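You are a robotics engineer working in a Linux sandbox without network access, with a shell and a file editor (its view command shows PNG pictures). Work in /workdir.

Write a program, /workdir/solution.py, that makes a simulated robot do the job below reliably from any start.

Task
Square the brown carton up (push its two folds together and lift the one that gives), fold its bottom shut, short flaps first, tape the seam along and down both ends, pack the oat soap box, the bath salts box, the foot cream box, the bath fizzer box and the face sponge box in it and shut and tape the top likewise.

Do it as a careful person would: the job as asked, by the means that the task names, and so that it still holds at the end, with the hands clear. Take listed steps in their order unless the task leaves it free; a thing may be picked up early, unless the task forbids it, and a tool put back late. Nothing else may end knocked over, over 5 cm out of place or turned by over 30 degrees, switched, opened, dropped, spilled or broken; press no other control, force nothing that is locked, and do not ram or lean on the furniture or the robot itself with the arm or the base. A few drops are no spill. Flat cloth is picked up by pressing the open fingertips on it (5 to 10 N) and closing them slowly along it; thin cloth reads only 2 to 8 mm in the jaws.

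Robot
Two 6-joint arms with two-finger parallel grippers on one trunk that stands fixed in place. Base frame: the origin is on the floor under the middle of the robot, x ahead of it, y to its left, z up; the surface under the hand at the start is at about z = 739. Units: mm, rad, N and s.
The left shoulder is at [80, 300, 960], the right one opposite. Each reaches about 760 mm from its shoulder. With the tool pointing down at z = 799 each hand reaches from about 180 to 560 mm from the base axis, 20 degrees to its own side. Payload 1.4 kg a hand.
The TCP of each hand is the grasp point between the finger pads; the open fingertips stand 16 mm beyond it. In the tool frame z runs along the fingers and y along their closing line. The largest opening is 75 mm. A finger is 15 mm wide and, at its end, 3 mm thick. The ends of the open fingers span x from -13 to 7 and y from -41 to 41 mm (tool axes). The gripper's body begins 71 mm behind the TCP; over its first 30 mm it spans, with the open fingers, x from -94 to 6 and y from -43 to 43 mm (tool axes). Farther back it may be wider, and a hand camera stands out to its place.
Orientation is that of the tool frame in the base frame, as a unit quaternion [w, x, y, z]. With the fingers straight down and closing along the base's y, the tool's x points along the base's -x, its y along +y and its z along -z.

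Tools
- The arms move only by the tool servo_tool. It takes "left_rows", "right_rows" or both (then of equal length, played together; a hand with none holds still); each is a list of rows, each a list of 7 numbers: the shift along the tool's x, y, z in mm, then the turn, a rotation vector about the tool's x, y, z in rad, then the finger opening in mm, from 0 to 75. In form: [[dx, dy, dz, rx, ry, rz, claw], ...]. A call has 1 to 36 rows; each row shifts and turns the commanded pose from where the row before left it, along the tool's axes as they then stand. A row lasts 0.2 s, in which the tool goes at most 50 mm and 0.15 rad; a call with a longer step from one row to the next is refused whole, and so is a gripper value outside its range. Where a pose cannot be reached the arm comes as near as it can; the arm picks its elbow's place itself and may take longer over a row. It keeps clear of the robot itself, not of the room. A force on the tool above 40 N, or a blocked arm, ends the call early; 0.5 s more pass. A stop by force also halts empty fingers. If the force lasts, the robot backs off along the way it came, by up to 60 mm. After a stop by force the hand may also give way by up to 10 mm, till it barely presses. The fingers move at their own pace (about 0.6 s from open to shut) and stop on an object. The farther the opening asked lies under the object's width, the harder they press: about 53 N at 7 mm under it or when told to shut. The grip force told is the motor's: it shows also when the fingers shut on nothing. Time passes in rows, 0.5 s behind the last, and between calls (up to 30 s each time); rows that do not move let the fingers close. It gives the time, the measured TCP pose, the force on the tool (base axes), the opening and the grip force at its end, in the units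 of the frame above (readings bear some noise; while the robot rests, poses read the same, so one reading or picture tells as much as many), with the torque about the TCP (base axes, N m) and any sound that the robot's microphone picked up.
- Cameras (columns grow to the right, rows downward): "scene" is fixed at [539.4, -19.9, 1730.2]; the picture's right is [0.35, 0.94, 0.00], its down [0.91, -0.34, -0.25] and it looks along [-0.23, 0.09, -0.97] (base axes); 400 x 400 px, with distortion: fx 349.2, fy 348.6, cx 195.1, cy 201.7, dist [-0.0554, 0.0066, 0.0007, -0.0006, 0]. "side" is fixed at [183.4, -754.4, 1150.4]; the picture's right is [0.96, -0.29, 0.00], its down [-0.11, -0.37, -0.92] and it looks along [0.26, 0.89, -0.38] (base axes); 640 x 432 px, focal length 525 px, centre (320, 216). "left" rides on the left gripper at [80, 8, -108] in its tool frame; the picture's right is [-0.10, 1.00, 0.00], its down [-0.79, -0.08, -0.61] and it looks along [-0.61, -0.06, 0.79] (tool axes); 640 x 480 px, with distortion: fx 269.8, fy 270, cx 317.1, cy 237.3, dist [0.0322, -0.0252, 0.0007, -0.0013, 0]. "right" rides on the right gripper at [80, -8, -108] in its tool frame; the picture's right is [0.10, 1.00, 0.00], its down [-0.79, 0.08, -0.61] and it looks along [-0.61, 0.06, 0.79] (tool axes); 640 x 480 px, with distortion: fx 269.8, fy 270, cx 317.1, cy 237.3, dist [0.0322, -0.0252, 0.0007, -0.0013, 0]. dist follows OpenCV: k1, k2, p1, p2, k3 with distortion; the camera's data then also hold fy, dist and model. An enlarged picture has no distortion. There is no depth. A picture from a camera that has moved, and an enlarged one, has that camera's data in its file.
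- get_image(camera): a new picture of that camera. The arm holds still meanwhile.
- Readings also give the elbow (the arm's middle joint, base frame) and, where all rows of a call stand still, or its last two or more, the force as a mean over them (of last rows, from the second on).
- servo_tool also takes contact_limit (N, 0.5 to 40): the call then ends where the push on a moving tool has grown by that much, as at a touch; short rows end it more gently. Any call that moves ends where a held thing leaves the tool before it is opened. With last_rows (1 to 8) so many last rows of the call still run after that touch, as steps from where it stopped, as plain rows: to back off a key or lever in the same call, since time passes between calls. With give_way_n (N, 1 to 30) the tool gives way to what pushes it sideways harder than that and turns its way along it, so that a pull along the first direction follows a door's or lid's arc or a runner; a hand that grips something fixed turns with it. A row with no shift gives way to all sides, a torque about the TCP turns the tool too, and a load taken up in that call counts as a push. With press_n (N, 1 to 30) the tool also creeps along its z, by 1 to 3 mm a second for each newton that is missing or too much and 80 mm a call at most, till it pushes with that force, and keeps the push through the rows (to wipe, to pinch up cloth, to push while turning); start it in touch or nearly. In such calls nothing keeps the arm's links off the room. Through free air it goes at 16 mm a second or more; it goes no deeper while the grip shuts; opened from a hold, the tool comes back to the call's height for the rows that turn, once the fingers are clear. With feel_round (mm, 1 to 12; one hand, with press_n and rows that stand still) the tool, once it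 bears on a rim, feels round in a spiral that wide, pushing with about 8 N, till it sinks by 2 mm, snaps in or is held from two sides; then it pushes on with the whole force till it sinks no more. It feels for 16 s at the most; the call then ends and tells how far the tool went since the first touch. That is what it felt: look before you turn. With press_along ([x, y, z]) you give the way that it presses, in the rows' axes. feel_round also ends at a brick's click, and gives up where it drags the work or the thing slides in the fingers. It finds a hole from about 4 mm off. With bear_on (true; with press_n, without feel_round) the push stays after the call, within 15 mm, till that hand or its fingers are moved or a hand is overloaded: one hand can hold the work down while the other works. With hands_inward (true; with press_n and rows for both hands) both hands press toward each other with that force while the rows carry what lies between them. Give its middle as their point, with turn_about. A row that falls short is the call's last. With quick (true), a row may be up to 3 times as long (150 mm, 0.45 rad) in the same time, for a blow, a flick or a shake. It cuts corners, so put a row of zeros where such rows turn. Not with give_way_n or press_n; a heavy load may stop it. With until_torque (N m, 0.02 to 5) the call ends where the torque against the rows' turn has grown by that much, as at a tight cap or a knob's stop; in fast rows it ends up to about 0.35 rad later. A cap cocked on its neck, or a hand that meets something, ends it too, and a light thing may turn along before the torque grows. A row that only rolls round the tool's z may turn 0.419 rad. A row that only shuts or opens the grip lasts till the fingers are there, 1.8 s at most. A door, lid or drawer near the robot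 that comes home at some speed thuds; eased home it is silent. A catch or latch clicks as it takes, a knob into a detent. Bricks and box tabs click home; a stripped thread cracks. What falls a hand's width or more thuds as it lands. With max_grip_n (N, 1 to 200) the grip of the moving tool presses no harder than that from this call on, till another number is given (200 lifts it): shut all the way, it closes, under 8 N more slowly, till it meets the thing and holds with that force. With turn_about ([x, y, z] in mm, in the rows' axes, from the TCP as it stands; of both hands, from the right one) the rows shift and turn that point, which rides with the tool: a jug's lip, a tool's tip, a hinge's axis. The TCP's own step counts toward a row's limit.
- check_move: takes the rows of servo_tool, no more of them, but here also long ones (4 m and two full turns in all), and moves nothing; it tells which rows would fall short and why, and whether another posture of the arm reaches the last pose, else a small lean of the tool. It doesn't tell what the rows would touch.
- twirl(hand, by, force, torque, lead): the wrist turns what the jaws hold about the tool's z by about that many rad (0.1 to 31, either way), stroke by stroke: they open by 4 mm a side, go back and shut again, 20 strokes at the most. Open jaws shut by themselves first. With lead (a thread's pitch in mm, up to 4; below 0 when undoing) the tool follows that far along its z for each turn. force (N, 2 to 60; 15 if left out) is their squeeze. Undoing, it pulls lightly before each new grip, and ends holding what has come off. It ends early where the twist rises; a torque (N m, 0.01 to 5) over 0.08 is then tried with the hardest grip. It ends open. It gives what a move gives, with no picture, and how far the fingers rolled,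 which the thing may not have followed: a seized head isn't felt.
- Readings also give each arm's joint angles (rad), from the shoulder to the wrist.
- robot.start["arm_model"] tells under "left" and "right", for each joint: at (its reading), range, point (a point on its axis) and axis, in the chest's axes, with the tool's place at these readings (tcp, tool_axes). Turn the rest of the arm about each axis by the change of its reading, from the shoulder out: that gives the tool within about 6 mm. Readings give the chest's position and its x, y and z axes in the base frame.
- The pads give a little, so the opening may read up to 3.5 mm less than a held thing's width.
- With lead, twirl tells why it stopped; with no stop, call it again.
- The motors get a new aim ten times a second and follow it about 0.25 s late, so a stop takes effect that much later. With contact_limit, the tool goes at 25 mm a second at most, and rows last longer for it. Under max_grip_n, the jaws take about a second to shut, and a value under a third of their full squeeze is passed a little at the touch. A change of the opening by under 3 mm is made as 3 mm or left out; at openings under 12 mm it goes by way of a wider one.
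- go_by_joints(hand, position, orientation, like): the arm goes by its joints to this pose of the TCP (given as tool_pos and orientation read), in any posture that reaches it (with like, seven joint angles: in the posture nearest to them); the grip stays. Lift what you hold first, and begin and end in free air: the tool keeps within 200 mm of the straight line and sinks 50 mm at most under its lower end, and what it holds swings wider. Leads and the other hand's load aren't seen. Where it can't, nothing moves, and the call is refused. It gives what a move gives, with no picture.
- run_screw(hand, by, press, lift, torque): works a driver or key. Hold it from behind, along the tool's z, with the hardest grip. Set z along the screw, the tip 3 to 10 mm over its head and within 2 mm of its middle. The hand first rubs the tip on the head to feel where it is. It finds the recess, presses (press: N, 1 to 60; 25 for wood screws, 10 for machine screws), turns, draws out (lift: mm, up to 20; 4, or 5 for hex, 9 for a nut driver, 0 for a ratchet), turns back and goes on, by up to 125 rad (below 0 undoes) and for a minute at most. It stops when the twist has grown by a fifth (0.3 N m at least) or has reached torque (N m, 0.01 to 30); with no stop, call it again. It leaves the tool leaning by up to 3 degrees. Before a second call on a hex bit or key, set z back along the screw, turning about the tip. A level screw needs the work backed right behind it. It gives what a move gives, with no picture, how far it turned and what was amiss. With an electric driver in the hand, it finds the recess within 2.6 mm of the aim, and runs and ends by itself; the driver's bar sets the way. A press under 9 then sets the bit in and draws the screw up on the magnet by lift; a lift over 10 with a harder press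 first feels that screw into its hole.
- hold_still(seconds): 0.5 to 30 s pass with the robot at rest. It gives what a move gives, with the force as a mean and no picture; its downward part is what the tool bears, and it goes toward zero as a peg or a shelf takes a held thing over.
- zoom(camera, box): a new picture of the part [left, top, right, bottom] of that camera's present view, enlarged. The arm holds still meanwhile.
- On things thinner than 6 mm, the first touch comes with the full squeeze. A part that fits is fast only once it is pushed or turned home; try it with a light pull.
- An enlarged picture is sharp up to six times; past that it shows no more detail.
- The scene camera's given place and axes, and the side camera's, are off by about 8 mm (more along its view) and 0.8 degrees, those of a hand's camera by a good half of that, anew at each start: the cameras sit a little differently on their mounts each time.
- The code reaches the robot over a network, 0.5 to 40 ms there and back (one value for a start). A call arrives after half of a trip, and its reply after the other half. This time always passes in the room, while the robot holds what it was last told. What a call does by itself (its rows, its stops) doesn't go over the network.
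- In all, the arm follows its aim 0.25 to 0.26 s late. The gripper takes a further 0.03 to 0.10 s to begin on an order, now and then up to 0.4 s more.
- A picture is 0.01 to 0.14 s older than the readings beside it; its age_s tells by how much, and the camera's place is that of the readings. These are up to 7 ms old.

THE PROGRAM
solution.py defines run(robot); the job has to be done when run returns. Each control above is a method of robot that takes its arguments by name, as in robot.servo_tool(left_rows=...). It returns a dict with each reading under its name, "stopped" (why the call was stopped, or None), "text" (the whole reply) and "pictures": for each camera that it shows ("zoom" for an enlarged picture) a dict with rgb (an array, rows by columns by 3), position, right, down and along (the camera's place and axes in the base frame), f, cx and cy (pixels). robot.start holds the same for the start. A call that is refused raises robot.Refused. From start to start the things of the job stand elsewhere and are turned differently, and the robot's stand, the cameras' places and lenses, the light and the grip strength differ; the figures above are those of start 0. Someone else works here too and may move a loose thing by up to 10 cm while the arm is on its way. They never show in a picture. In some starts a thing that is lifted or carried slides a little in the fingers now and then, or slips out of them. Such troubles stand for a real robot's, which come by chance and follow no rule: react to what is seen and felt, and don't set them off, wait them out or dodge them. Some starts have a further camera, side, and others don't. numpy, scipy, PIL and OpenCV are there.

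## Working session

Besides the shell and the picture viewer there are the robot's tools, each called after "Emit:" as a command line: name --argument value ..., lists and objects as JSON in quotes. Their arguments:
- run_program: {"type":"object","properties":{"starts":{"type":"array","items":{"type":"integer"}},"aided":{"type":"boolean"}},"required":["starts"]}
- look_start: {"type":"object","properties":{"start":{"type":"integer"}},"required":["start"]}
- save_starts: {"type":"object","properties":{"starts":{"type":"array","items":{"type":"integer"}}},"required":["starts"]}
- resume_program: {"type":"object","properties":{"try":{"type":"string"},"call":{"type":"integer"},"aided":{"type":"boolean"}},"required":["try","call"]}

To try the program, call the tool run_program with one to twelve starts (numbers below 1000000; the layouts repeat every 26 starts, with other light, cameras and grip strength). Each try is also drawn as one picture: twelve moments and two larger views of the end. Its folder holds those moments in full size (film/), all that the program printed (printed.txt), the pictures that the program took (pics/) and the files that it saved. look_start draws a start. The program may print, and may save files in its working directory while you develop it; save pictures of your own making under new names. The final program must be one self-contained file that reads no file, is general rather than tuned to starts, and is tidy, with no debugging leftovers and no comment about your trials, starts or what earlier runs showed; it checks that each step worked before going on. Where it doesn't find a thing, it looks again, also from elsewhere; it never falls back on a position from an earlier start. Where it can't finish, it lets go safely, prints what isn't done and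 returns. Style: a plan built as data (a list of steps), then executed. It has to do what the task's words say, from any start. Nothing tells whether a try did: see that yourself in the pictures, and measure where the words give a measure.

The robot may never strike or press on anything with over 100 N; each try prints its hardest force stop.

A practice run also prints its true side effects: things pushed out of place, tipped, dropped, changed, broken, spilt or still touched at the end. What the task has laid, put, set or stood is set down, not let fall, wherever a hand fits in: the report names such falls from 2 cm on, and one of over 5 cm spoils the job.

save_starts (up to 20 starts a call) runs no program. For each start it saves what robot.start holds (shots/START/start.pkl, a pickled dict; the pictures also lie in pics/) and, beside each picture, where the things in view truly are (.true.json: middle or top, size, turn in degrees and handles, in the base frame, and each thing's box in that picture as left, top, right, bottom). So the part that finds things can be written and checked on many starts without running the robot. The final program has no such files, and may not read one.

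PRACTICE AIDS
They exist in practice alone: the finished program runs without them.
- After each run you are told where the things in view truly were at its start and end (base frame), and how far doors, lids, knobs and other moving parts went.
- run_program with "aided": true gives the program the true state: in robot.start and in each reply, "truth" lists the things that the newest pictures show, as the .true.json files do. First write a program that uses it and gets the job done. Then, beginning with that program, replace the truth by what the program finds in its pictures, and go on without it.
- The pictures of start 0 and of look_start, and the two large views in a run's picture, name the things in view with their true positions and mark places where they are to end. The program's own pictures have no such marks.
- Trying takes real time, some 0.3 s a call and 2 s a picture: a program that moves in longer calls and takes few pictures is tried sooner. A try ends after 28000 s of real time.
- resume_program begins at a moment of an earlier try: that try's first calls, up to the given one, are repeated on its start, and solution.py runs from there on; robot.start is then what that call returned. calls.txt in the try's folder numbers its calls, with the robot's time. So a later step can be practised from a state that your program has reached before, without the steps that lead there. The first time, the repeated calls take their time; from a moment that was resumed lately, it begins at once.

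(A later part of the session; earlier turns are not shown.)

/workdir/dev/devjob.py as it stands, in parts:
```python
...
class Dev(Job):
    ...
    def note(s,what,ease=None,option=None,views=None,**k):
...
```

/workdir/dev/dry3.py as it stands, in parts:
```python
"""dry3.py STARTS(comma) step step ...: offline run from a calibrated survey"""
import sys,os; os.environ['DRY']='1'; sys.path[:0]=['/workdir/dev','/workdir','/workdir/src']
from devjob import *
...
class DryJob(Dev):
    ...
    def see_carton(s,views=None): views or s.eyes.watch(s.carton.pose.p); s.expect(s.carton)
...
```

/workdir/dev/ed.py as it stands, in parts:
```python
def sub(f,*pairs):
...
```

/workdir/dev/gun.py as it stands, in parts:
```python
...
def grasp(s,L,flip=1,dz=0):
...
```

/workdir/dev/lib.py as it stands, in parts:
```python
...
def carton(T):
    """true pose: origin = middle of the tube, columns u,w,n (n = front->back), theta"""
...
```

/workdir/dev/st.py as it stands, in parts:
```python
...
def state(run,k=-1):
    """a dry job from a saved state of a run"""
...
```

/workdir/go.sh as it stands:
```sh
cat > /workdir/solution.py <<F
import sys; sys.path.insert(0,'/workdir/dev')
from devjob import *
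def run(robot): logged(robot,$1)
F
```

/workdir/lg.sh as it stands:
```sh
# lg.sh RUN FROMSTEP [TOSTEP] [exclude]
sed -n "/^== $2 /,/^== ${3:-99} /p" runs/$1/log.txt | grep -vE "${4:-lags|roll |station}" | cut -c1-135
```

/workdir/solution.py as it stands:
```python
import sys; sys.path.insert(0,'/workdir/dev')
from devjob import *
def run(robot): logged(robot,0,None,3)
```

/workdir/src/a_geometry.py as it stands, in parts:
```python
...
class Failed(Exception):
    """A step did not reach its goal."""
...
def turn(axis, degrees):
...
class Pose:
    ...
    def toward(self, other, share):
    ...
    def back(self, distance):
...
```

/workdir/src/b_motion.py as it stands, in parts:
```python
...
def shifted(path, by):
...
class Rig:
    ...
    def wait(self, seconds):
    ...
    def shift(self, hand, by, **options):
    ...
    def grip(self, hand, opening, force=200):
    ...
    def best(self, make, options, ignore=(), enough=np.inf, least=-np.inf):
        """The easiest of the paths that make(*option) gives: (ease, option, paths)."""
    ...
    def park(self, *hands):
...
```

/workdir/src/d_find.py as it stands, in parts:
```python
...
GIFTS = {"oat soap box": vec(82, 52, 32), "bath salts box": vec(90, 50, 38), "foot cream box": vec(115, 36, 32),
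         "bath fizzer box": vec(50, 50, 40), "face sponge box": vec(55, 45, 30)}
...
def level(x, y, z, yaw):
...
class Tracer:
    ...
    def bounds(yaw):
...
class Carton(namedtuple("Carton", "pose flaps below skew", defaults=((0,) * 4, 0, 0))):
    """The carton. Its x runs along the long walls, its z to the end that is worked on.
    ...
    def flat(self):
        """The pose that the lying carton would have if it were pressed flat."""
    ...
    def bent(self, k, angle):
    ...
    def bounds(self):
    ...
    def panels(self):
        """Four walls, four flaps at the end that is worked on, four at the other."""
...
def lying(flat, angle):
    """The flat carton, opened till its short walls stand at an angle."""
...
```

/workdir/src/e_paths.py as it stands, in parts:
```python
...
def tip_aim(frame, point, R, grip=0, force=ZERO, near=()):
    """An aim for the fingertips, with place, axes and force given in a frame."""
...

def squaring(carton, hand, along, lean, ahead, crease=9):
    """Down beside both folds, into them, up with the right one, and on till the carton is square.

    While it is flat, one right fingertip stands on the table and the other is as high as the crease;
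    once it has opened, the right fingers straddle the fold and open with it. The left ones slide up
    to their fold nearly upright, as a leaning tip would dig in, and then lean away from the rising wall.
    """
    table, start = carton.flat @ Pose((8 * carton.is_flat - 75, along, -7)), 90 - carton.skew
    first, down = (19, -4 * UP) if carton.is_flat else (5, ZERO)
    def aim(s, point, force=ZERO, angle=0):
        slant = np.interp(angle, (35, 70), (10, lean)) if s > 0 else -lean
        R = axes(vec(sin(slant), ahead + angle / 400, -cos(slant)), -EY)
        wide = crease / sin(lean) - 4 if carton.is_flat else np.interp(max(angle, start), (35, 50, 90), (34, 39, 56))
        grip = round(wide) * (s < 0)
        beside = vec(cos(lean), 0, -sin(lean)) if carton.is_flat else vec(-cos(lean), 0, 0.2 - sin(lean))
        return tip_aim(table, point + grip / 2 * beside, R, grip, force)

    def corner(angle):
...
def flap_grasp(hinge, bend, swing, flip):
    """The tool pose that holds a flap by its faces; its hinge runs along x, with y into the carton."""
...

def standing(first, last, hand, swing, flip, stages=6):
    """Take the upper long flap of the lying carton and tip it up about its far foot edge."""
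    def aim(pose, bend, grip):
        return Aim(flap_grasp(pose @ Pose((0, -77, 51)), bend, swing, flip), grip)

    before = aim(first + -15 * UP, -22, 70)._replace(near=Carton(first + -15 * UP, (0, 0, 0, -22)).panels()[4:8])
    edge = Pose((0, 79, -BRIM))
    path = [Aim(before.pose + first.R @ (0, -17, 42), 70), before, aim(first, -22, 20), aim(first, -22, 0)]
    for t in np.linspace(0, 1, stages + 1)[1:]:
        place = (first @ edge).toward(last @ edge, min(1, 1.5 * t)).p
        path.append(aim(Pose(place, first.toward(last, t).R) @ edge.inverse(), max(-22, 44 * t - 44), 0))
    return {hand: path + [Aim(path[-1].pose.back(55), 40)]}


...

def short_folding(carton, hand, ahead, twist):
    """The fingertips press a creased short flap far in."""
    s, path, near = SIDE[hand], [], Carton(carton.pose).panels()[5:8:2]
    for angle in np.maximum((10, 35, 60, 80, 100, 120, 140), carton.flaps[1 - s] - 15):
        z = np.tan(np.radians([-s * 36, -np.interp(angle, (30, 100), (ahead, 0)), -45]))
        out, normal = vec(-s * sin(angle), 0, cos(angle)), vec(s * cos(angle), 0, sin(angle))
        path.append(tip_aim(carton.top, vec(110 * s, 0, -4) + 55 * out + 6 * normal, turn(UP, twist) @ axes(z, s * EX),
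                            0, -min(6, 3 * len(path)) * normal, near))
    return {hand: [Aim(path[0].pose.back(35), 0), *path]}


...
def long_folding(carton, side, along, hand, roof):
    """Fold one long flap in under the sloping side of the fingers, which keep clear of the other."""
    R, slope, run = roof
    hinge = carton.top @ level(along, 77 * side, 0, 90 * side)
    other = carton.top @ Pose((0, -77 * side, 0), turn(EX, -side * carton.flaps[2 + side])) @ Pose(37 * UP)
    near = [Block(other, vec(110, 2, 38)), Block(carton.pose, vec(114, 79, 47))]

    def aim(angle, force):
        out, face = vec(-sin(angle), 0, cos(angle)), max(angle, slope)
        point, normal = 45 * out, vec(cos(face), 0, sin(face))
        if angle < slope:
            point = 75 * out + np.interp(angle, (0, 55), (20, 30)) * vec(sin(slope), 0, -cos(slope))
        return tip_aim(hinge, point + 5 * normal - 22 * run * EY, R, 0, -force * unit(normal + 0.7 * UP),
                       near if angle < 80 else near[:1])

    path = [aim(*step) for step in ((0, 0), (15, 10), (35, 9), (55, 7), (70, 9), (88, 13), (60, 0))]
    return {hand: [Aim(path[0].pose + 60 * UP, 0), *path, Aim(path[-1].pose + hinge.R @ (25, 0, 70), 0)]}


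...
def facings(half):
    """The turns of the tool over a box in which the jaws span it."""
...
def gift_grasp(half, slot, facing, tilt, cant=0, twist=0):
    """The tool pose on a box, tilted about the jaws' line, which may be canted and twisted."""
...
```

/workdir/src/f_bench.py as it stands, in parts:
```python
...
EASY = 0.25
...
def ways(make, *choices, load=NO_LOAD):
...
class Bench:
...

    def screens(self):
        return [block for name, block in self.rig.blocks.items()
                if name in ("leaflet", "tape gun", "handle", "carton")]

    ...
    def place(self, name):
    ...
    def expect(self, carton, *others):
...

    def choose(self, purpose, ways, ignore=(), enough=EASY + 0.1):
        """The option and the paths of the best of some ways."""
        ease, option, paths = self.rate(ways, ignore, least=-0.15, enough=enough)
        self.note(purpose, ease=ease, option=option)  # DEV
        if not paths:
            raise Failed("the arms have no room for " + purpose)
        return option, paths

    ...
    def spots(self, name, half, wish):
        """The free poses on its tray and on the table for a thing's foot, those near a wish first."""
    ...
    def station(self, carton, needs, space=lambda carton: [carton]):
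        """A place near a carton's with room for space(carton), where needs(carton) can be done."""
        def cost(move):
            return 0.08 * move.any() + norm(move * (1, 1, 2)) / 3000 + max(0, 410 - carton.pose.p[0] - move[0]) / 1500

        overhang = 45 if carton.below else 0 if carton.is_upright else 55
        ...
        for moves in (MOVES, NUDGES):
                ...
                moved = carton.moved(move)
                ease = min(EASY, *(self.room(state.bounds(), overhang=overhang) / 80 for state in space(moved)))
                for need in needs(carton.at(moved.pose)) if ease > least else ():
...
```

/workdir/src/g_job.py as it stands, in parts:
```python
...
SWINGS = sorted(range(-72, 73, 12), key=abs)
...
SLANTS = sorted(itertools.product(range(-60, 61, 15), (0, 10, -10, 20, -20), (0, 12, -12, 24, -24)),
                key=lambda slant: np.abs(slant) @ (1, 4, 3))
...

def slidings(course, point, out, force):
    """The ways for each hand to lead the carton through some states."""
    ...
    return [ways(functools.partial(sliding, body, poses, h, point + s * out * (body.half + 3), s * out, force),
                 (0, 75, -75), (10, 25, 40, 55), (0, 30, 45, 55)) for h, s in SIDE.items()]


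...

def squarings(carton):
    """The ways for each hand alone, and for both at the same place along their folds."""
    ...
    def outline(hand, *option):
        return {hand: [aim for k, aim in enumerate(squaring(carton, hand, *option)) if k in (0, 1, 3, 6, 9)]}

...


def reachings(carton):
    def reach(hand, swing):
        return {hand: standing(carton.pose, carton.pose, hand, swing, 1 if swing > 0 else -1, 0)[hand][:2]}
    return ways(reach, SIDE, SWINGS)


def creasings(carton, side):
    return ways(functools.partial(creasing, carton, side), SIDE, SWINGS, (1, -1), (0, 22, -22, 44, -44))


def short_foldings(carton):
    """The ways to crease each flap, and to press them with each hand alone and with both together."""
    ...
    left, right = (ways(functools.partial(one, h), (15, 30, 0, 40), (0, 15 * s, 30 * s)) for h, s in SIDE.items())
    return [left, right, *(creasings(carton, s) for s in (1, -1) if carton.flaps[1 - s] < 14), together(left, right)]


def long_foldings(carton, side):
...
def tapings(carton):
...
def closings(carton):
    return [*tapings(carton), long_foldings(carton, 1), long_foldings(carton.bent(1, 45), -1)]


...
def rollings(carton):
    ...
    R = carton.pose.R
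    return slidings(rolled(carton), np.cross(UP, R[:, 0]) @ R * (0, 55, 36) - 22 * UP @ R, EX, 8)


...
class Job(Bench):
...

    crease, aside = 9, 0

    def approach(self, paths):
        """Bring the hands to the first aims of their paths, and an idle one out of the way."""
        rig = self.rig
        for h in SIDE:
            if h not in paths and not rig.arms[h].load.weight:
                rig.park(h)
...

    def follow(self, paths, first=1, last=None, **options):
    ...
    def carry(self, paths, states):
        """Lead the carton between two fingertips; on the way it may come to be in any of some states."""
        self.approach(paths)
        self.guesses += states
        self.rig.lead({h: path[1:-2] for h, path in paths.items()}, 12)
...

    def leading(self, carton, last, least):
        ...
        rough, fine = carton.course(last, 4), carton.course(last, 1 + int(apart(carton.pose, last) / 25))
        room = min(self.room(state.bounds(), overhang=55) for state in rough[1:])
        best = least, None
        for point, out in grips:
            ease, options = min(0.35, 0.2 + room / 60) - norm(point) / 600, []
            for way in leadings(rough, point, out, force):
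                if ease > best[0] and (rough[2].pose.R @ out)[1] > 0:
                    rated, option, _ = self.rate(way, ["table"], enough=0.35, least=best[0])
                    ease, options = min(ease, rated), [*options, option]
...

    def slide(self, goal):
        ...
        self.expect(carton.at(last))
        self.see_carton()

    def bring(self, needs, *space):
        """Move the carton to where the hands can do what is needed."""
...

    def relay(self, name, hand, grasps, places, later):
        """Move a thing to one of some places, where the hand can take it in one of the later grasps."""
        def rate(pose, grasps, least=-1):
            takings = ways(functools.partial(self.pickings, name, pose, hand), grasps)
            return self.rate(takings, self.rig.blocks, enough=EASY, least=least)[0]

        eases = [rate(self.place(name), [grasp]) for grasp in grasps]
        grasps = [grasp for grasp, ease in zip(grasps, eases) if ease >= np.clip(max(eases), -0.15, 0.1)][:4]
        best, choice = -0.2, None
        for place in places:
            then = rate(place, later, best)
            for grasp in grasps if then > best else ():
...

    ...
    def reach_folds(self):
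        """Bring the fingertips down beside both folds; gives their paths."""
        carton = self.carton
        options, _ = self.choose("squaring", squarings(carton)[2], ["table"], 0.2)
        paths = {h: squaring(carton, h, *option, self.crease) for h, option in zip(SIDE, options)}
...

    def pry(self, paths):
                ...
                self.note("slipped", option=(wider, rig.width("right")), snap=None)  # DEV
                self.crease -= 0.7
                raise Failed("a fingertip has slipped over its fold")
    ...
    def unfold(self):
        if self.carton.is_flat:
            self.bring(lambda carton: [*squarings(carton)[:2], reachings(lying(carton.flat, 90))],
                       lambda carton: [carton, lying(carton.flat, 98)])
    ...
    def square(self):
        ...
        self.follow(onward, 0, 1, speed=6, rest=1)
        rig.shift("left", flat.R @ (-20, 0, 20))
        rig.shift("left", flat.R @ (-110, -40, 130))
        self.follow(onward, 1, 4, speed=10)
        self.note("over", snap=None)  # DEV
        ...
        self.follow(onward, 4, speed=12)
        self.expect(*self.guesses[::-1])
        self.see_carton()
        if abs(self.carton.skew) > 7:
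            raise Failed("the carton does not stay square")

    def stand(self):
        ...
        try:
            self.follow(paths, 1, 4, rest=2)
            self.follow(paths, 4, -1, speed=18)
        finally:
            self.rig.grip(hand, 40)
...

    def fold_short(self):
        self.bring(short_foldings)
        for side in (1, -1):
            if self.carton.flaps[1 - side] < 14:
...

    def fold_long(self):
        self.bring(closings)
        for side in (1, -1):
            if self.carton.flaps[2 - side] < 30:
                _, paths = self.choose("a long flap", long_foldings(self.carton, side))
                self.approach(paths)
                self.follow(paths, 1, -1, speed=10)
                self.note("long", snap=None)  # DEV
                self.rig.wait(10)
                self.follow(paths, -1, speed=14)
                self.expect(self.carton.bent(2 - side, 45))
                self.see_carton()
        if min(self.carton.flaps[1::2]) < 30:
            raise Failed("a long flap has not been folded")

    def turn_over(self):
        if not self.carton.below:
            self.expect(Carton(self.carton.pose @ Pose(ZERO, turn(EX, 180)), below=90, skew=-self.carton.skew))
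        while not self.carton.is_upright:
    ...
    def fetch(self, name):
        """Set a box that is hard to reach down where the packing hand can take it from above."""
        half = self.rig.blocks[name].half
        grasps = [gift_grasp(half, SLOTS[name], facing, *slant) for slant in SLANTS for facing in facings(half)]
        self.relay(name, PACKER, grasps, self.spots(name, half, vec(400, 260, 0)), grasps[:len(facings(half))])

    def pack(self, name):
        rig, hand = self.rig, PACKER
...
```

```bash
cd /workdir && sh lg.sh 088_start6 13 15 'XXX' | cut -c1-200; for s in 6 11 20; do echo "-- $s"; sh lg.sh 088_start$s 7 8 'XXX' | cut -c1-200; done
```

```text
== 13 pack the face sponge (1112 s, #554)
  relay 0.23 (0.301 485,120/66 [-0.  -0.7 -0.7]) 
   saw face sponge box 645,67 az70 | err 4,0,0 a-0.1
  grip  ([ 0. -1. -0.] 53.2 25.1) 
  load  (0.4 0.1 0.6 1.3) 
  load  (-1 0 0.4 3.1) 
  >> stopped in row 4 (left hand): the held thing left the tool; the commanded pose is now the measured one
pack the face sponge box: the face sponge box has slipped from the fingers
  tips [256.   55.5 -63.4] [-208.2  -13.5  175.2] [600, 537, 532, 273, 242]
#565 L e[0 0 0] F[ 1 -1  1] w38 R e[0 0 0] F[ 0 -1  0] w0 c[ 371 -111  793] az50 w89 th89.0 kb90 lb90 lt1
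   saw carton 370,-111 az50 sk-0.4 f3,1,2,0 q59 | err -1,0,2 a0.2 sk-1.0 f1,-1,0,0
   saw face sponge box NOTHING 
   saw face sponge box 495,120 az68 | err 2,1,0 a1.2
  packing the face sponge box 0.08 (12 -8 0 180 20) 
   saw face sponge box 496,120 az68 | err 3,1,0 a1.3
  grip  ([-1.  1. -2.] 43.4 23.5) 
  load  (1.3 0.3 0.7 0.2) 
  >> heard: thud
  >> stopped in row 23 (left hand): the held thing left the tool; the commanded pose is now the measured one
pack the face sponge box: the face sponge box has slipped from the fingers
  tips [133.9 -26.8 163.2] [-207.1  -10.1  175.7] [600, 542]
#597 L e[0 0 0] F[-1  1 -1] w3 R e[0 0 0] F[ 0 -1  0] w75 c[ 371 -111  793] az50 w89 th89.0 lb90 lt1
   saw carton 370,-111 az50 sk-0.8 f3,1,2,-1 q59 | err -1,-1,2 a0.3 sk-1.0 f1,-1,0,0
   saw face sponge box NOTHING 
   saw face sponge box 625,-174 az9 | err -7,-4,0 a6.4
pack the face sponge box: the arm has no room for moving the face sponge box
  tips [274.7 314.7  90.8] [ 32.7 191.1  93.8] [600, 537, 532, 270]
#619 L e[-1  0 -1] F[ 0 -1  1] w75 R e[ 0 -1  0] F[1 2 1] w75 c[ 371 -111  793] az50 w89 th89.0 kb90 lb90 lt1
STOPPED
-- 6
== 7 turn the carton over (587 s, #281)
  station 0.10 (377 -129 67.2 209) 
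  slide 0.22 (414,-144/99 ([  0. -35.  10.] [1. 0. 0.] ((0 10 45) (75 40 55)))) 
  lags  (0,0/0,1 2,0/0,1 0,0/1,-1 -1,0/0,-1 -1,3/0,0 -1,2/0,0 -2,1/0,-1 0,1/1,-1 0,0/0,-3 0,0/0,-3) 
   saw carton 416,-143 az99 sk-0.9 f0,0,1,0 q63 | err 1,0,0 a0.3 sk-0.9 f1,-99,0,1
  station 0.13 (386 -123 64 108) 
  slide 0.29 (385,-122/63 ([ 0.  0. 10.] [1. 0. 0.] ((0 25 30) (75 10 30)))) 
  lags  (0,-1/0,1 1,-2/1,1 -1,1/0,-1 -1,2/1,-2 1,3/-1,-1 0,2/0,-2 3,4/-1,-1 1,4/0,-3 3,3/-3,-1 2,4/-1,-2) 
   saw carton 388,-123 az64 sk-1.4 f0,0,0,0 q60 | err 0,1,0 a0.9 sk-0.9 f-99,-99,0,1
  station 0.24 (388 -123 65 0) 
  turning the carton over 0.31 (-75 55 30) 
  turning the carton over 0.29 (75 10 30) 
turn the carton over: the fingertips have slipped
  tips [ 68.7  83.1 -96.3] [ -98.5   97.  -103.6] [600, 421, 137]
#327 L e[-41 -34   3] F[-1  0  0] w0 R e[ 3 20 11] F[-1 -1  0] w0 c[ 485 -168  819] az63 w0 th89.0 kb90 fb90 lb90 rb90 lt1
   saw carton 484,-167 az63 sk-0.6 f1,-2,1,2 q39,65 | err -1,0,0 a-0.5 sk-1.0 f1,1,0,1
  station 0.14 (409 -167 67.7 83) 
  slide 0.33 (409,-167/67 ([ 0.  0. 10.] [1. 0. 0.] ((0 40 30) (75 10 30)))) 
  lags  (-1,-1/-1,1 0,0/0,1 2,4/1,0 3,5/0,-2 -5,3/-3,-6 1,3/-3,-2 0,2/0,-4 2,4/0,-2 2,4/0,-2) 
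   saw carton 411,-168 az67 sk-1.0 f1,-1,2,2 q64 | err 0,-1,0 a0.5 sk-1.0 f1,1,0,1
  station 0.25 (411 -168 67.9 0) 
  turning the carton over 0.26 (0 40 45) 
  turning the carton over 0.44 (75 10 30) 
  lags  (0,-2/-2,1 0,-1/1,0 1,1/0,-1 2,3/0,-2 9,1/-2,-2 0,4/2,-4 0,5/-1,-2 0,6/-1,-2 -1,6/-3,-2 3,4/-2,-3) 
   saw carton 528,-212 az67 sk-0.6 f2,2,0,0 q62,30 | err 1,2,2 a0.1 sk-1.0 f1,1,0,-99
== 8 bring it within reach (766 s, #375)
-- 11
== 7 turn the carton over (649 s, #310)
  station 0.09 (363 -112 86.2 211) 
  slide 0.19 (415,-122/112 ([60.  0. 10.] [0. 1. 0.] ((0 55 55) (75 40 0)))) 
  lags  (1,0/0,0 0,0/1,0 2,0/0,-1 3,1/-2,-2 0,2/-6,-1 2,1/-6,0 1,0/-7,0 0,0/-3,-2 1,0/-2,0 0,0/-2,-1) 
   saw carton 415,-122 az111 sk-1.1 f-1,-1,0,-3 q62 | err -1,-1,0 a-0.6 sk-1.1 f0,-99,0,0
  station 0.11 (355 -122 91.1 100) 
  slide 0.33 (354,-121/91 ([ 0.  0. 10.] [1. 0. 0.] ((0 10 45) (0 25 45)))) 
  lags  (1,0/-1,0 1,-1/1,0 -1,1/0,-2 -1,1/3,-3 -1,4/-1,-2 -2,3/0,-3 0,3/0,-2 0,4/0,-2 0,3/0,-3 0,3/0,-4) 
   saw carton 358,-123 az88 sk-1.4 f-1,-2,0,-1 q60 | err -3,0,0 a-0.7 sk-1.1 f-99,-99,0,0
  station 0.22 (358 -123 88.8 0) 
  turning the carton over 0.36 (0 25 30) 
  turning the carton over 0.38 (75 25 45) 
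turn the carton over: the fingertips have slipped
  tips [  80.5   94.  -116.8] [ -93.7   91.8 -102. ] [600, 421, 137]
#356 L e[-13 -37  24] F[0 1 0] w0 R e[-11  23   9] F[-1  0  1] w0 c[ 427 -134  822] az100 w0 th89.0 kb90 fb90 lb90 rb90
   saw carton 424,-135 az100 sk-1.0 f-1,-1,2,1 q38,61 | err -3,-1,1 a0.4 sk-1.0 f0,1,0,0
  station 0.15 (394 -135 96.7 38) 
  slide 0.33 (394,-134/96 ([ 0.  0. 10.] [1. 0. 0.] ((0 10 45) (0 10 30)))) 
  lags  (1,0/0,1 2,0/1,0 0,1/1,-3 -1,2/2,-4 -4,3/-3,-4 -3,4/0,-4 -2,4/0,-4) 
   saw carton 403,-136 az93 sk-1.4 f-2,0,3,0 q66 | err -2,0,1 a-0.0 sk-1.0 f0,1,0,0
  station 0.18 (403 -136 93.5 0) 
  turning the carton over 0.53 (0 10 45) 
  turning the carton over 0.53 (0 25 45) 
  lags  (1,0/-2,0 1,0/1,0 0,2/1,-2 -2,4/2,-3 -1,3/4,-5 0,3/0,-4 0,4/1,-5 -2,5/-1,-4 1,4/0,-6 -3,4/0,-6) 
   saw carton 532,-128 az91 sk0.0 f1,1,1,0 q58,27 | err -1,-1,2 a0.8 sk-1.0 f0,1,0,0
== 8 bring it within reach (832 s, #402)
-- 20
== 7 turn the carton over (720 s, #338)
  station 0.10 (383 -101 83.2 202) 
  slide 0.25 (428,-100/122 ([60.  0. 10.] [0. 1. 0.] ((-75 40 45) (75 10 30)))) 
  lags  (-1,0/7,7 -1,-2/8,6 3,1/-1,1 3,2/-2,0 2,0/-5,0 2,0/-5,-1 2,0/-3,-1 2,0/-2,0 2,0/-2,0) 
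   saw carton 427,-94 az126 sk-1.2 f-1,-1,0,0 q56 | err 1,0,1 a0.0 sk-0.1 f0,-99,-99,0
  station 0.11 (367 -114 94 127) 
  slide 0.33 (366,-113/94 ([ 0.  0. 10.] [1. 0. 0.] ((0 10 45) (75 25 30)))) 
turn the carton over: the fingertips have slipped
  tips [102.1  -1.5 -61.1] [ -68.1 -103.5  -38.5] [600, 418, 192, 182, 137]
#366 L e[  7 -17  20] F[1 1 1] w0 R e[-21  10  -2] F[ 0  0 -1] w0 c[ 453 -108  872] az105 w-89 th89.9 kb90 fb90 lb90 rb90
   saw carton 454,-106 az106 sk-0.4 f-1,-1,0,0 q58,33,44 | err 1,2,1 a0.8 sk-0.1 f0,-99,-99,0
  station 0.11 (364 -106 98.8 106) 
  slide 0.33 (364,-105/98 ([ 0.  0. 10.] [1. 0. 0.] ((0 10 45) (0 25 45)))) 
  lags  (0,0/8,7 1,-2/3,3 -1,1/5,0 -1,3/4,-2 -3,2/-1,-4 -2,2/1,-3 -1,2/0,-3 -2,3/1,-2 -1,3/2,-2 0,4/2,-2) 
   saw carton 371,-107 az95 sk-0.3 f-2,-5,0,3 q60 | err 0,0,1 a0.6 sk-0.1 f-99,-99,0,0
  station 0.20 (371 -107 95.3 0) 
  turning the carton over 0.39 (0 10 55) 
  turning the carton over 0.41 (75 25 30) 
turn the carton over: the fingertips have slipped
  tips [ 98.2 137.8 -96.9] [-83.6 135.2 -77.6] [600, 421, 137]
#408 L e[ -8 -22  16] F[-1  0  0] w0 R e[-22  30  -4] F[ 0  0 -1] w0 c[385 -85 872] az100 w-89 th89.9 kb90 fb90 lb90 rb90 kt1
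   saw carton 386,-84 az100 sk-0.5 f-1,-7,0,5 q57,24 | err 0,1,1 a0.2 sk-0.1 f0,-99,0,2
  station 0.12 (356 -104 96.9 44.1) 
  slide 0.33 (355,-104/96 ([ 0.  0. 10.] [1. 0. 0.] ((0 10 45) (0 10 30)))) 
  lags  (0,0/6,7 3,-2/5,3 0,2/4,-2 0,3/3,-3 -3,2/-2,-5 -2,2/0,-4 0,3/0,-4) 
   saw carton 361,-105 az96 sk-0.3 f-2,-5,0,5 q60 | err 1,1,1 a-0.1 sk-0.1 f-99,-99,0,1
  station 0.22 (361 -105 96.9 0) 
  turning the carton over 0.31 (-75 10 45) 
  turning the carton over 0.43 (75 25 30) 
turn the carton over: the fingertips have slipped
  tips [  99.9   94.6 -104.4] [-89.5  93.9 -93.1] [600, 421, 137]
#445 L e[ -8 -19  11] F[0 0 1] w0 R e[-20  25   0] F[0 0 0] w0 c[508 -76 824] az91 w0 th89.9 kb90 fb90 lb90 rb90 ft1
STOPPED
```

```bash
cd /workdir && for d in runs/0[78]*_start*; do [ -f $d/log.txt ] && grep -A2 '^  turning the carton over' $d/log.txt | grep -E 'turning|slipped|lags|saw' | sed 's/turning the carton over//; s/turn the carton over: the fingertips have//; s/ saw carton.*/ok/' | tr -s ' ' | awk -v n=$(basename $d) '{s=s $0; if ($0 ~ /slipped|lags|ok/) {if (s ~ /^ [0-9-]/) print n, substr(s,1,170); s=""}}'; done; grep -n "def snap" -A14 dev/dbg.py; grep -n "def st" -A10 dev/dbg.py | head -30
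```

```text
080_start1  0.36 (10 55)  0.28 (25 55)  ok
080_start1  0.38 (10 55)  0.37 (25 55)  ok
083_start1  0.47 (10 45)  0.33 (40 55)  lags (-6,0/5,-4 0,2/3,-3 -1,2/3,-4 0,3/1,-4 -2,4/0,-4 -3,4/-1,-5 3,5/4,-5) 
083_start1  0.58 (10 45)  0.36 (25 30)  lags (-2,2/8,-6 1,5/3,-4 -4,4/4,-5 0,4/-2,-7 0,4/0,-7 -2,4/-2,-7 2,5/0,-7) 
085_start18  0.37 (0 10 55)  0.34 (0 40 45)  lags (0,15/31,-10 7,17/12,-17 -1,18/13,-22 2,22/6,-25 -1,25/9,-29 0,33/6,-29 -5,35/8,-30) 
085_start22  0.50 (0 25 45)  0.25 (0 55 55)  lags (-4,0/4,-5 0,2/2,-3 -1,2/0,-4 0,4/0,-4 0,4/0,-4 -2,3/5,-5 0,6/0,-5) 
085_start22  0.48 (0 25 45)  0.41 (0 55 55)  lags (0,1/4,-6 1,3/1,-4 -2,3/2,-4 -1,4/-1,-5 -1,4/-1,-5 -1,4/0,-6 0,5/2,-5) 
088_start10  0.41 (-75 10 30)  0.26 (75 55 30)  lags (0,-1/0,0 2,0/0,0 -1,0/1,0 -1,2/2,-3 0,3/4,-2 -1,3/2,-3 -1,3/2,-2 -1,3/3,-2 -1,3/2,-3 -2,4/0,-4) 
088_start10  0.58 (0 10 45)  0.30 (0 55 45)  lags (-2,-1/0,0 1,0/0,0 0,0/3,-2 -1,1/4,-5 -3,3/8,-1 0,5/0,-5 -4,3/2,-4 -1,4/3,-4 -2,5/5,-3 0,6/0,-6) 
088_start11  0.36 (0 25 30)  0.38 (75 25 45)  slipped
088_start11  0.53 (0 10 45)  0.53 (0 25 45)  lags (1,0/-2,0 1,0/1,0 0,2/1,-2 -2,4/2,-3 -1,3/4,-5 0,3/0,-4 0,4/1,-5 -2,5/-1,-4 1,4/0,-6 -3,4/0,-6) 
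088_start20  0.39 (0 10 55)  0.41 (75 25 30)  slipped
088_start20  0.31 (-75 10 45)  0.43 (75 25 30)  slipped
088_start25  0.45 (0 10 45)  0.37 (0 55 55)  lags (-1,0/4,1 0,0/2,1 -1,1/1,0 0,2/1,-2 -2,0/3,-4 -1,2/0,-3 -1,2/1,-3 -2,3/-2,-4 -4,3/1,-4 1,6/0,-3) 
088_start25  0.38 (0 40 45)  0.45 (0 25 30)  lags (-1,0/3,0 -1,0/4,1 2,4/0,-1 3,6/0,-3 8,5/-1,-4 0,5/0,-5 -1,6/1,-5 -1,6/-1,-5 3,6/-2,-6 0,7/0,-6) 
088_start3  0.54 (0 10 45)  0.34 (0 55 55)  lags (-1,0/0,-1 0,-1/0,0 -1,0/1,-1 -3,0/2,-3 0,2/2,-1 -1,2/1,-2 0,2/0,-3 -2,2/1,-3 -3,2/3,-5 -3,6/-5,-3) 
088_start3  0.40 (0 25 45)  0.36 (0 40 30)  lags (1,-1/0,-1 1,0/0,0 1,3/1,-4 0,5/2,-6 0,4/7,-8 0,6/0,-6 -1,6/-1,-7 0,6/-4,-7 0,6/-1,-8 -2,5/-3,-7) 
088_start6  0.31 (-75 55 30)  0.29 (75 10 30)  slipped
088_start6  0.26 (0 40 45)  0.44 (75 10 30)  lags (0,-2/-2,1 0,-1/1,0 1,1/0,-1 2,3/0,-2 9,1/-2,-2 0,4/2,-4 0,5/-1,-2 0,6/-1,-2 -1,6/-3,-2 3,4/-2,-3) 
67:def snap(rig,n,hands=SIDE,at=None,span=450):
68-    T={}
69-    if at is not None and 'side' in rig.cams:
70-        v=View('side',rig.cams['side'],None); h=min(215,span/2*v.focal[0]/norm(at-v.pose.p)); u,w=np.clip(v.pixels(at),h,v.size-h)
71-        rig.robot.zoom(camera='side',box=[int(u-h),int(w-h),int(u+h),int(w+h)]); T=rig.robot.T
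72-    rig.robot.get_image(camera='scene'); st(rig,n,hands)
58:def st(rig,n='',hands=SIDE):
59-    if DRY: return
60-    T=rig.robot.T; o=[n]
61-    for h in hands: o.append('%s e%s F%s w%.0f'%(h[0].upper(),np.round(rig.pose(h)@rig.arms[h].load.contact-rig.arms[h].aim.pose@rig.arms[h].load.contact).astype(int),np.round(rig.force(h)).astype(int),rig.width(h)))
62-    try:
63-        c,R,th,_=_carton(T); o.append('c%s az%d w%d th%.1f'%(np.round(c).astype(int),heading(-R[:,0]),np.degrees(np.arcsin(np.clip(R[2,1],-1,1))),th))
64-    except Exception: pass
65-    o.append(' '.join('%s%d'%(''.join(x[0] for x in k.replace('back','kack').split()[:2]),round(T[k]['now'])) for k in sorted(T,key=lambda k:k.split()[::-1]) if 'flap' in k and abs(T[k]['now'])>1))
66-    print(*o,flush=True)
67-def snap(rig,n,hands=SIDE,at=None,span=450):
68-    T={}
```

```bash
cd /workdir && cat dev/ed.py && cat > /tmp/e.py <<'E'
import sys; sys.path.insert(0,'/workdir/dev')
from ed import sub
sub('e',
('def standing(first','def short_folding('), '''def standing(first, last, hand, swing, flip):
    """Take the upper long flap of the lying carton, tip it up, carry it by that flap and set it down."""
    def aim(pose, bend, grip, weight=0):
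        return Aim(flap_grasp(pose @ Pose((0, -77, 51)), bend, swing, flip), grip, weight * UP)

    def tipped(angle):
        return first @ Pose((0, 79, -BRIM), turn(EX, -angle)) @ Pose((0, -79, BRIM))

    before = aim(first + -15 * UP, -22, 70)._replace(near=Carton(first + -15 * UP, (0, 0, 0, -22)).panels()[4:8])
    path = [Aim(before.pose + first.R @ (0, -17, 42), 70), before]
    if last:
        path += [aim(first, -22, 20), aim(tipped(10), -12, 12), aim(tipped(16), -6, 0, 1), aim(tipped(22), 0, 0, 1)]
        for t in (0.25, 0.5, 0.75, 1):
            pose = tipped(22).toward(last, t)
            foot = pose.p[2] - np.abs(pose.R[2]) @ (114, 79, BRIM)
            path.append(aim(pose + (last.p[2] - BRIM + 32 - foot) * UP, 0, 0, 1.5))
        path += [aim(last, 0, 0), Aim(aim(last, 0, 0).pose.back(55), 40)]
    return {hand: path}


def creasing(carton, k, hand, swing, flip, along):
    """Pinch a flap and turn it in, which breaks its crease with no push on the carton."""
    hinge = carton.pose @ level(0, 0, 0, 90 * k) @ level((112, 77)[k % 2], along, (47, 51)[k % 2], 90)
    near, start = [panel for other, panel in enumerate(carton.panels()[4:8]) if other != k], carton.flaps[k]

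    def aim(bend, grip, off=0):
        return Aim(flap_grasp(hinge, bend, swing, flip).back(off) + off / 3 * UP, grip, ZERO, near)

    return {hand: [aim(start, 50, 36), aim(start, 50), aim(start, 0), aim(25, 0), aim(48, 0), aim(28, 0),
                   aim(28, 40), aim(28, 40, 36)]}


''',
'''    path = [aim(*step) for step in ((0, 0), (15, 10), (35, 9), (55, 7), (70, 9), (88, 13), (60, 0))]
''','''    start = max(18, carton.flaps[2 - side] - 4)
    path = [aim(*step) for step in ((start, 0), (40, 4), (55, 5), (70, 8), (88, 13), (60, 0))]
''',
'def squaring(carton, hand, along, lean, ahead, crease=9):','def squaring(carton, trays, hand, along, lean, ahead, crease=9):',
'''        return tip_aim(table, point + grip / 2 * beside, R, grip, force)
''','''        return tip_aim(table, point + grip / 2 * beside, R, grip, force, trays)
''')
sub('g',
'def slidings(course, point, out, force):','def slidings(course, point, out, force, rolls=(0, 75, -75)):',
'(0, 75, -75), (10, 25, 40, 55), (0, 30, 45, 55))','rolls, (10, 25, 40, 55), (0, 30, 45, 55))',
'- 22 * UP @ R, EX, 8)','- 22 * UP @ R, EX, 8, [0])',
'def squarings(carton):','def squarings(carton, trays):',
'enumerate(squaring(carton, hand, *option))','enumerate(squaring(carton, trays, hand, *option))',
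('def reachings(carton):','def short_foldings('),'''def reachings(carton):
    return ways(lambda hand, swing: standing(carton.pose, None, hand, swing, 1 if swing > 0 else -1), SIDE, SWINGS)


def creasings(carton, *flaps):
    """The ways to crease each of some flaps, if it still needs that."""
    return [ways(functools.partial(creasing, carton, k), SIDE, SWINGS, (1, -1), (0, 22, -22, 44, -44))
            for k in flaps if carton.flaps[k] < 14]


''',
'*(creasings(carton, s) for s in (1, -1) if carton.flaps[1 - s] < 14), together','*creasings(carton, 0, 2), together',
'''    return [*tapings(carton), long_foldings(carton, 1), long_foldings(carton.bent(1, 45), -1)]
''','''    half_shut = carton.bent(1, 45)
    return [*tapings(carton), long_foldings(carton, 1), long_foldings(half_shut, -1),
            *creasings(carton, 1), *creasings(half_shut, 3)]
''',
'    crease, aside = 9, 0','    fold_height, aside = 9, 0',
'''        room = min(self.room(state.bounds(), overhang=55) for state in rough[1:])
''','''        rooms = [self.room(state.bounds(), overhang=55) for state in rough]
        room = min(rooms[1:]) - min(0, rooms[0] + 5)
''',
'enough=0.35, least=best[0])','enough=0.28, least=best[0])',
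'ease, options = min(0.35, 0.2 + room / 60) - norm','ease, options = min(0.32, 0.2 + room / 60) - norm',
('        carton = self.carton\n        options, _ = self.choose("squaring"','        self.approach(paths)\n        self.guesses = [lying'),
'''        carton, trays = self.carton, self.trays()
        options, _ = self.choose("squaring", squarings(carton, trays)[2], ["table"], 0.2, -0.4)
        paths = {h: squaring(carton, trays, h, *option, self.fold_height) for h, option in zip(SIDE, options)}
''',
'''        for h in SIDE:
            paths[h] = shifted(paths[h], -lags''','''        if lags["right"][2] < -7:
            pose, half = rig.blocks["tape tray"]
            rig.blocks["tape tray"] = Block(pose, half + (5, 5, 0))
            raise Failed("the right fingers do not get down to the table")
        for h in SIDE:
            paths[h] = shifted(paths[h], -lags''',
'self.crease -= 0.7','self.fold_height -= 0.7',
'[*squarings(carton)[:2], reachings','[*squarings(carton, self.trays())[:2], reachings',
('        rig.shift("left", flat.R @ (-20, 0, 20))','        self.follow(onward, 1, 4'),'''        self.expect(*self.guesses[::-1])
        rig.shift("left", flat.R @ (-20, 0, 20))
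        rig.shift("left", flat.R @ (-10, 0, 50))
        rig.park("left")
''',
'''        self.expect(*self.guesses[::-1])
        self.see_carton()
        if abs(self.carton.skew) > 7:''','''        self.see_carton()
        if not -20 < self.carton.skew < 7:''',
'''            self.follow(paths, 1, 4, rest=2)
            self.follow(paths, 4, -1, speed=18)
''','''            self.follow(paths, 1, 5, speed=15, rest=2)
            self.follow(paths, 5, -2, speed=18)
            self.note("hangs", snap=last.pose.p)  # DEV
            self.follow(paths, -2, -1, speed=8, rest=1)
''',
('    def fold_short(self):','        self.bring(short_foldings)\n        _, paths'),'''    def crease(self, k):
        for way in creasings(self.carton, k):
            (hand, *_), paths = self.choose("creasing a flap", way)
            self.approach(paths)
            try:
                self.follow(paths, 1, 3, speed=14, rest=3)
                self.follow(paths, 3, 5, speed=12, rest=10)
                self.note("creased", snap=None)  # DEV
                self.follow(paths, 5, 6, speed=12)
            finally:
                self.rig.grip(hand, 40)
            self.follow(paths, 6, speed=14)
            self.expect(self.carton.bent(k, 25))
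            self.see_carton()
        if creasings(self.carton, k):
            raise Failed("a flap has not been creased")

    def fold_short(self):
        self.bring(short_foldings)
        self.crease(0)
        self.crease(2)
''',
('    def fold_long(self):','    def turn_over('),'''    def fold_long(self):
        self.bring(closings)
        for k in (1, 3):
            self.crease(k)
            if self.carton.flaps[k] < 34:
                _, paths = self.choose("a long flap", long_foldings(self.carton, 2 - k))
                self.approach(paths)
                self.follow(paths, 1, -2, speed=10, rest=1)
                self.note("long", snap=None)  # DEV
                self.follow(paths, -2, -1, speed=10)
                self.rig.wait(10)
                self.follow(paths, -1, speed=14)
                self.expect(self.carton.bent(k, 45))
                self.see_carton()
            if self.carton.flaps[k] < 34:
                raise Failed("a long flap has not been folded")

''',
('    def relay(self','        grasps = [grasp for grasp, ease'),'''    def relay(self, name, hand, grasps, places, later):
        """Move a thing to one of some places, where the hand that needs it can take it in a later grasp."""
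        def rate(pose, grasps, least=-1, by=hand):
            takings = ways(functools.partial(self.pickings, name, pose, by), grasps)
            return self.rate(takings, self.rig.blocks, enough=EASY, least=least)[0]

        eases = [rate(self.place(name), [grasp]) for grasp in grasps]
''',
'then = rate(place, later, best)','then = rate(place, later, best, PACKER if name in GIFTS else "right")',
('        half = self.rig.blocks[name].half\n        grasps = [gift_grasp(half, SLOTS[name], facing, *slant)','    def pack(self'),'''        pose, half = self.rig.blocks[name]
        hand, wish = (PACKER, vec(400, 260, 0)) if pose.p[1] > -40 else (OTHER[PACKER], vec(420, 40, 0))
        grasps = [gift_grasp(half, SLOTS[name], facing, *slant) for slant in SLANTS for facing in facings(half)]
        self.relay(name, hand, grasps, self.spots(name, half, wish), grasps[:len(facings(half))])

''')
sub('f',
'''    def choose(self, purpose, ways, ignore=(), enough=EASY + 0.1):''','''    def choose(self, purpose, ways, ignore=(), enough=EASY + 0.1, least=-0.15):''',
'least=-0.15, enough=enough)','least=least, enough=enough)',
'''    def screens(self):''','''    def trays(self):
        return [block for name, block in self.rig.blocks.items() if name.endswith("tray")]

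    def screens(self):''',
'''ease = min(EASY, *(self.room(state.bounds(), overhang=overhang) / 80 for state in space(moved)))''',
'''room = min(self.room(state.bounds(), overhang=overhang) for state in space(moved))
                ease = min(EASY, (room + 8 * carton.is_flat) / 80)''')
E
python3 /tmp/e.py; cat dry.sh; grep -n "def lying" -A8 src/d_find.py; python3 - <<'E'
import sys; sys.path.insert(0,'/workdir/src')
from g_job import *
c=lying(level(450,0,746,90),90); print(c.pose.R.round(2),c.pose.p)
last=level(450,0,739+126,90)
for a in standing(c.pose,last,'left',0,1)['left']: print(a.pose.p.round(),a.pose.R[:,2].round(2),a.grip)
E
```

```text
def sub(f,*pairs):
    f='/workdir/'+(f if '/' in f else __import__('glob').glob('src/'+f+'_*.py',root_dir='/workdir')[0]); s=open(f).read()
    for a,b in zip(pairs[::2],pairs[1::2]):
        if isinstance(a,tuple): i=s.index(a[0]); a=s[i:s.index(a[1],i)]
        assert a in s,a
        s=s.replace(a,b)
    open(f,'w').write(s)
# dry.sh A B [first last]
A=$1; B=$2; shift; shift
python3 dev/dry3.py $A $@ > /tmp/dA.txt 2>&1 & python3 dev/dry3.py $B $@ > /tmp/dB.txt 2>&1; wait
cat /tmp/dA.txt /tmp/dB.txt | python3 -c "
import sys,re
st='';n=0
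for l in sys.stdin:
    l=l.rstrip()
    if l.startswith('=='): st=l.split()[1]; t=l
    if 'slide ' in l: n+=1
    if l.startswith('##'): print('slides',n,'\n'+l,end=' '); n=0; continue
    m=re.match(r'  ([a-z ]+) (-?\d\.\d\d) ',l)
    if l.startswith('  !') or (m and float(m[2])<0.03 and m[1]!='station') or not l.startswith(('  ','==')) or 'File' in l: print('[%s]'%st,re.sub(r' cpu\d+','',l).strip()[:100],end='; ')
"
371:def lying(flat, angle):
372-    """The flat carton, opened till its short walls stand at an angle."""
373-    return Carton(flat @ Pose((75 * cos(angle) - 75, 0, 72 * sin(angle)), axes(-EY, -EX)), skew=90 - angle)
374-
375-
376-def find_carton(tracer, guess, reach):
377-    """The carton that fits best near a guess, and how clearly its edges show.
378-
379-    A wide search allows for more skew, and for a foot that rests on something.
[[-0.  0.  1.]
 [-1.  0. -0.]
 [ 0. -1.  0.]] [450. -75. 818.]
[600. -75. 920.] [-0.93  0.   -0.37] 70
[558. -75. 903.] [-0.93  0.   -0.37] 70
[558. -75. 918.] [-0.93  0.   -0.37] 20
[587. -75. 864.] [-1.    0.   -0.03] 12
[598. -75. 829.] [-0.98  0.    0.17] 0
[604. -75. 794.] [-0.93  0.    0.37] 0
[591. -92. 964.] [-0.79  0.59  0.17] 0
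[ 566.  -88. 1013.] [-0.46  0.83 -0.31] 0
[ 540.  -55. 1050.] [-0.14  0.59 -0.8 ] 0
[ 527.   -0. 1010.] [-0.  0. -1.] 0
[527.  -0. 978.] [ 0.  0. -1.] 0
[ 527.   -0. 1033.] [ 0.  0. -1.] 40
```

```bash
cd /workdir && sed -i 's/Pose((0, 79, -BRIM), turn(EX, -angle))/Pose((0, 79, -BRIM), turn(EX, angle))/' src/e_paths.py && python3 - <<'E'
import sys; sys.path.insert(0,'/workdir/src')
from g_job import *
c=lying(level(450,0,746,-90),90)
last=level(450,0,739+126,90)
for a in standing(c.pose,last,'left',0,1)['left']: print(a.pose.p.round(),a.pose.R[:,2].round(2),a.grip)
E
time sh dry.sh 0,3,19 17,20,10 1 8; grep -E "^###|squaring|standing|station" /tmp/dA.txt /tmp/dB.txt | cut -d: -f2 | awk '/###/{n=0} {if (n++<6) printf "%s;", $0} /###/{print ""}' | tr -s ' '
```

```text
[300.  75. 920.] [ 0.93  0.   -0.37] 70
[342.  75. 903.] [ 0.93  0.   -0.37] 70
[342.  75. 918.] [ 0.93  0.   -0.37] 20
[371.  75. 947.] [ 0.93  0.   -0.37] 12
[391.  75. 961.] [ 0.93  0.   -0.37] 0
[413.  75. 973.] [ 0.93  0.   -0.37] 0
[ 440.   56. 1043.] [ 0.78  0.   -0.63] 0
[ 470.   38. 1056.] [ 0.56  0.   -0.83] 0
[ 500.   19. 1045.] [ 0.29  0.   -0.96] 0
[ 527.   -0. 1010.] [-0. -0. -1.] 0
[527.  -0. 978.] [ 0.  0. -1.] 0
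[ 527.   -0. 1033.] [ 0.  0. -1.] 40
slides 0 
##### 0 [7] turning the carton over 0.02 (0 10 30); slides 5 
##### 3 slides 4 
##### 19 [6] relay -0.00 (0.475 648,-499/-60 [ 0.7  0.  -0.7]); [6] ! ('right', 620, 503, 223) margin 0.05 ['tape tray']; [6] ! ('right', 620, 523, 251, 236) margin 0.05 ['tape tray']; [6] ! ('right', 620, 523, 251, 237) margin 0.05 ['tape tray']; slides 6 
##### 17 [5] slide 0.01 (505,94/109 ([  0.   0. -22.] [1. 0. 0.] ((0 40 45) (0 40 30)))); [6] relay -0.09 (0.299 699,-449/-57 [ 0.8  0.  -0.6]); [6] ! ('right', 620, 503, 215, 120) margin -0.01 []; [6] ! ('right', 620, 503, 223) margin -0.00 []; [6] ! ('right', 620, 503, 232) margin -0.04 []; [6] ! ('right', 620, 523, 242, 120) margin -0.01 []; [6] ! ('right', 620, 523, 245) margin 0.01 []; [6] ! ('right', 620, 523, 252) margin -0.04 []; slides 7 
##### 20 [1] squaring 0.01 ((-20 30 0.4) (-20 36 0.4)); [2] squaring 0.01 ((-20 30 0.4) (-20 42 0.2)); slides 6 
##### 10 ##### 0;
 station -0.08 (467 -62.1 106 162) cpu6; station 0.04 (467 -62.1 106 0) cpu10; squaring 0.06 ((20 42 0) (20 30 0.4)) cpu11; squaring 0.21 ((20 42 0) (20 42 0.4)) cpu13; station 0.09 (402 -40 138 131) cpu77;##### 3;
 station -0.02 (471 -167 81 58) cpu10; station 0.07 (471 -167 81 0) cpu15; squaring 0.07 ((-20 30 0.2) (-20 30 0.6)) cpu17; squaring 0.07 ((0 30 0.2) (0 42 0.2)) cpu19; station 0.14 (453 -113 117 108) cpu30;##### 19;
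 station 0.16 (470 93 121 24) cpu0; station 0.25 (470 93 121 0) cpu0; squaring 0.22 ((-20 30 0.2) (-20 36 0.6)) cpu0; squaring 0.23 ((-20 30 0) (-20 42 0.6)) cpu1; station 0.13 (416 137 69.2 129) cpu16;##### 17;
 station 0.06 (483 75.6 113 96.1) cpu5; station 0.17 (483 75.6 113 0) cpu5; squaring 0.19 ((-20 30 0) (-20 42 0.6)) cpu6; squaring 0.17 ((20 36 0) (20 42 0.6)) cpu7; station 0.08 (483 145 69.1 118) cpu18;##### 20;
 station -0.05 (472 -189 65.8 83) cpu12; station 0.06 (472 -189 65.8 0) cpu20; squaring 0.01 ((-20 30 0.4) (-20 36 0.4)) cpu21; squaring 0.01 ((-20 30 0.4) (-20 42 0.2)) cpu22; station 0.13 (443 -100 110 151) cpu41;##### 10;
 station 0.14 (468 136 116 102) cpu3; station 0.25 (468 136 116 0) cpu4; squaring 0.25 ((-20 36 0.2) (-20 30 0.6)) cpu4; squaring 0.27 ((0 30 0.2) (0 42 0.6)) cpu4; station 0.13 (420 163 64 147) cpu18;
real	4m16.305s
user	8m19.594s
sys	0m0.821s
```

```bash
cd /workdir && sh go.sh "0,None,4" && cp -r src old/src089
```

```text
(no output)
```

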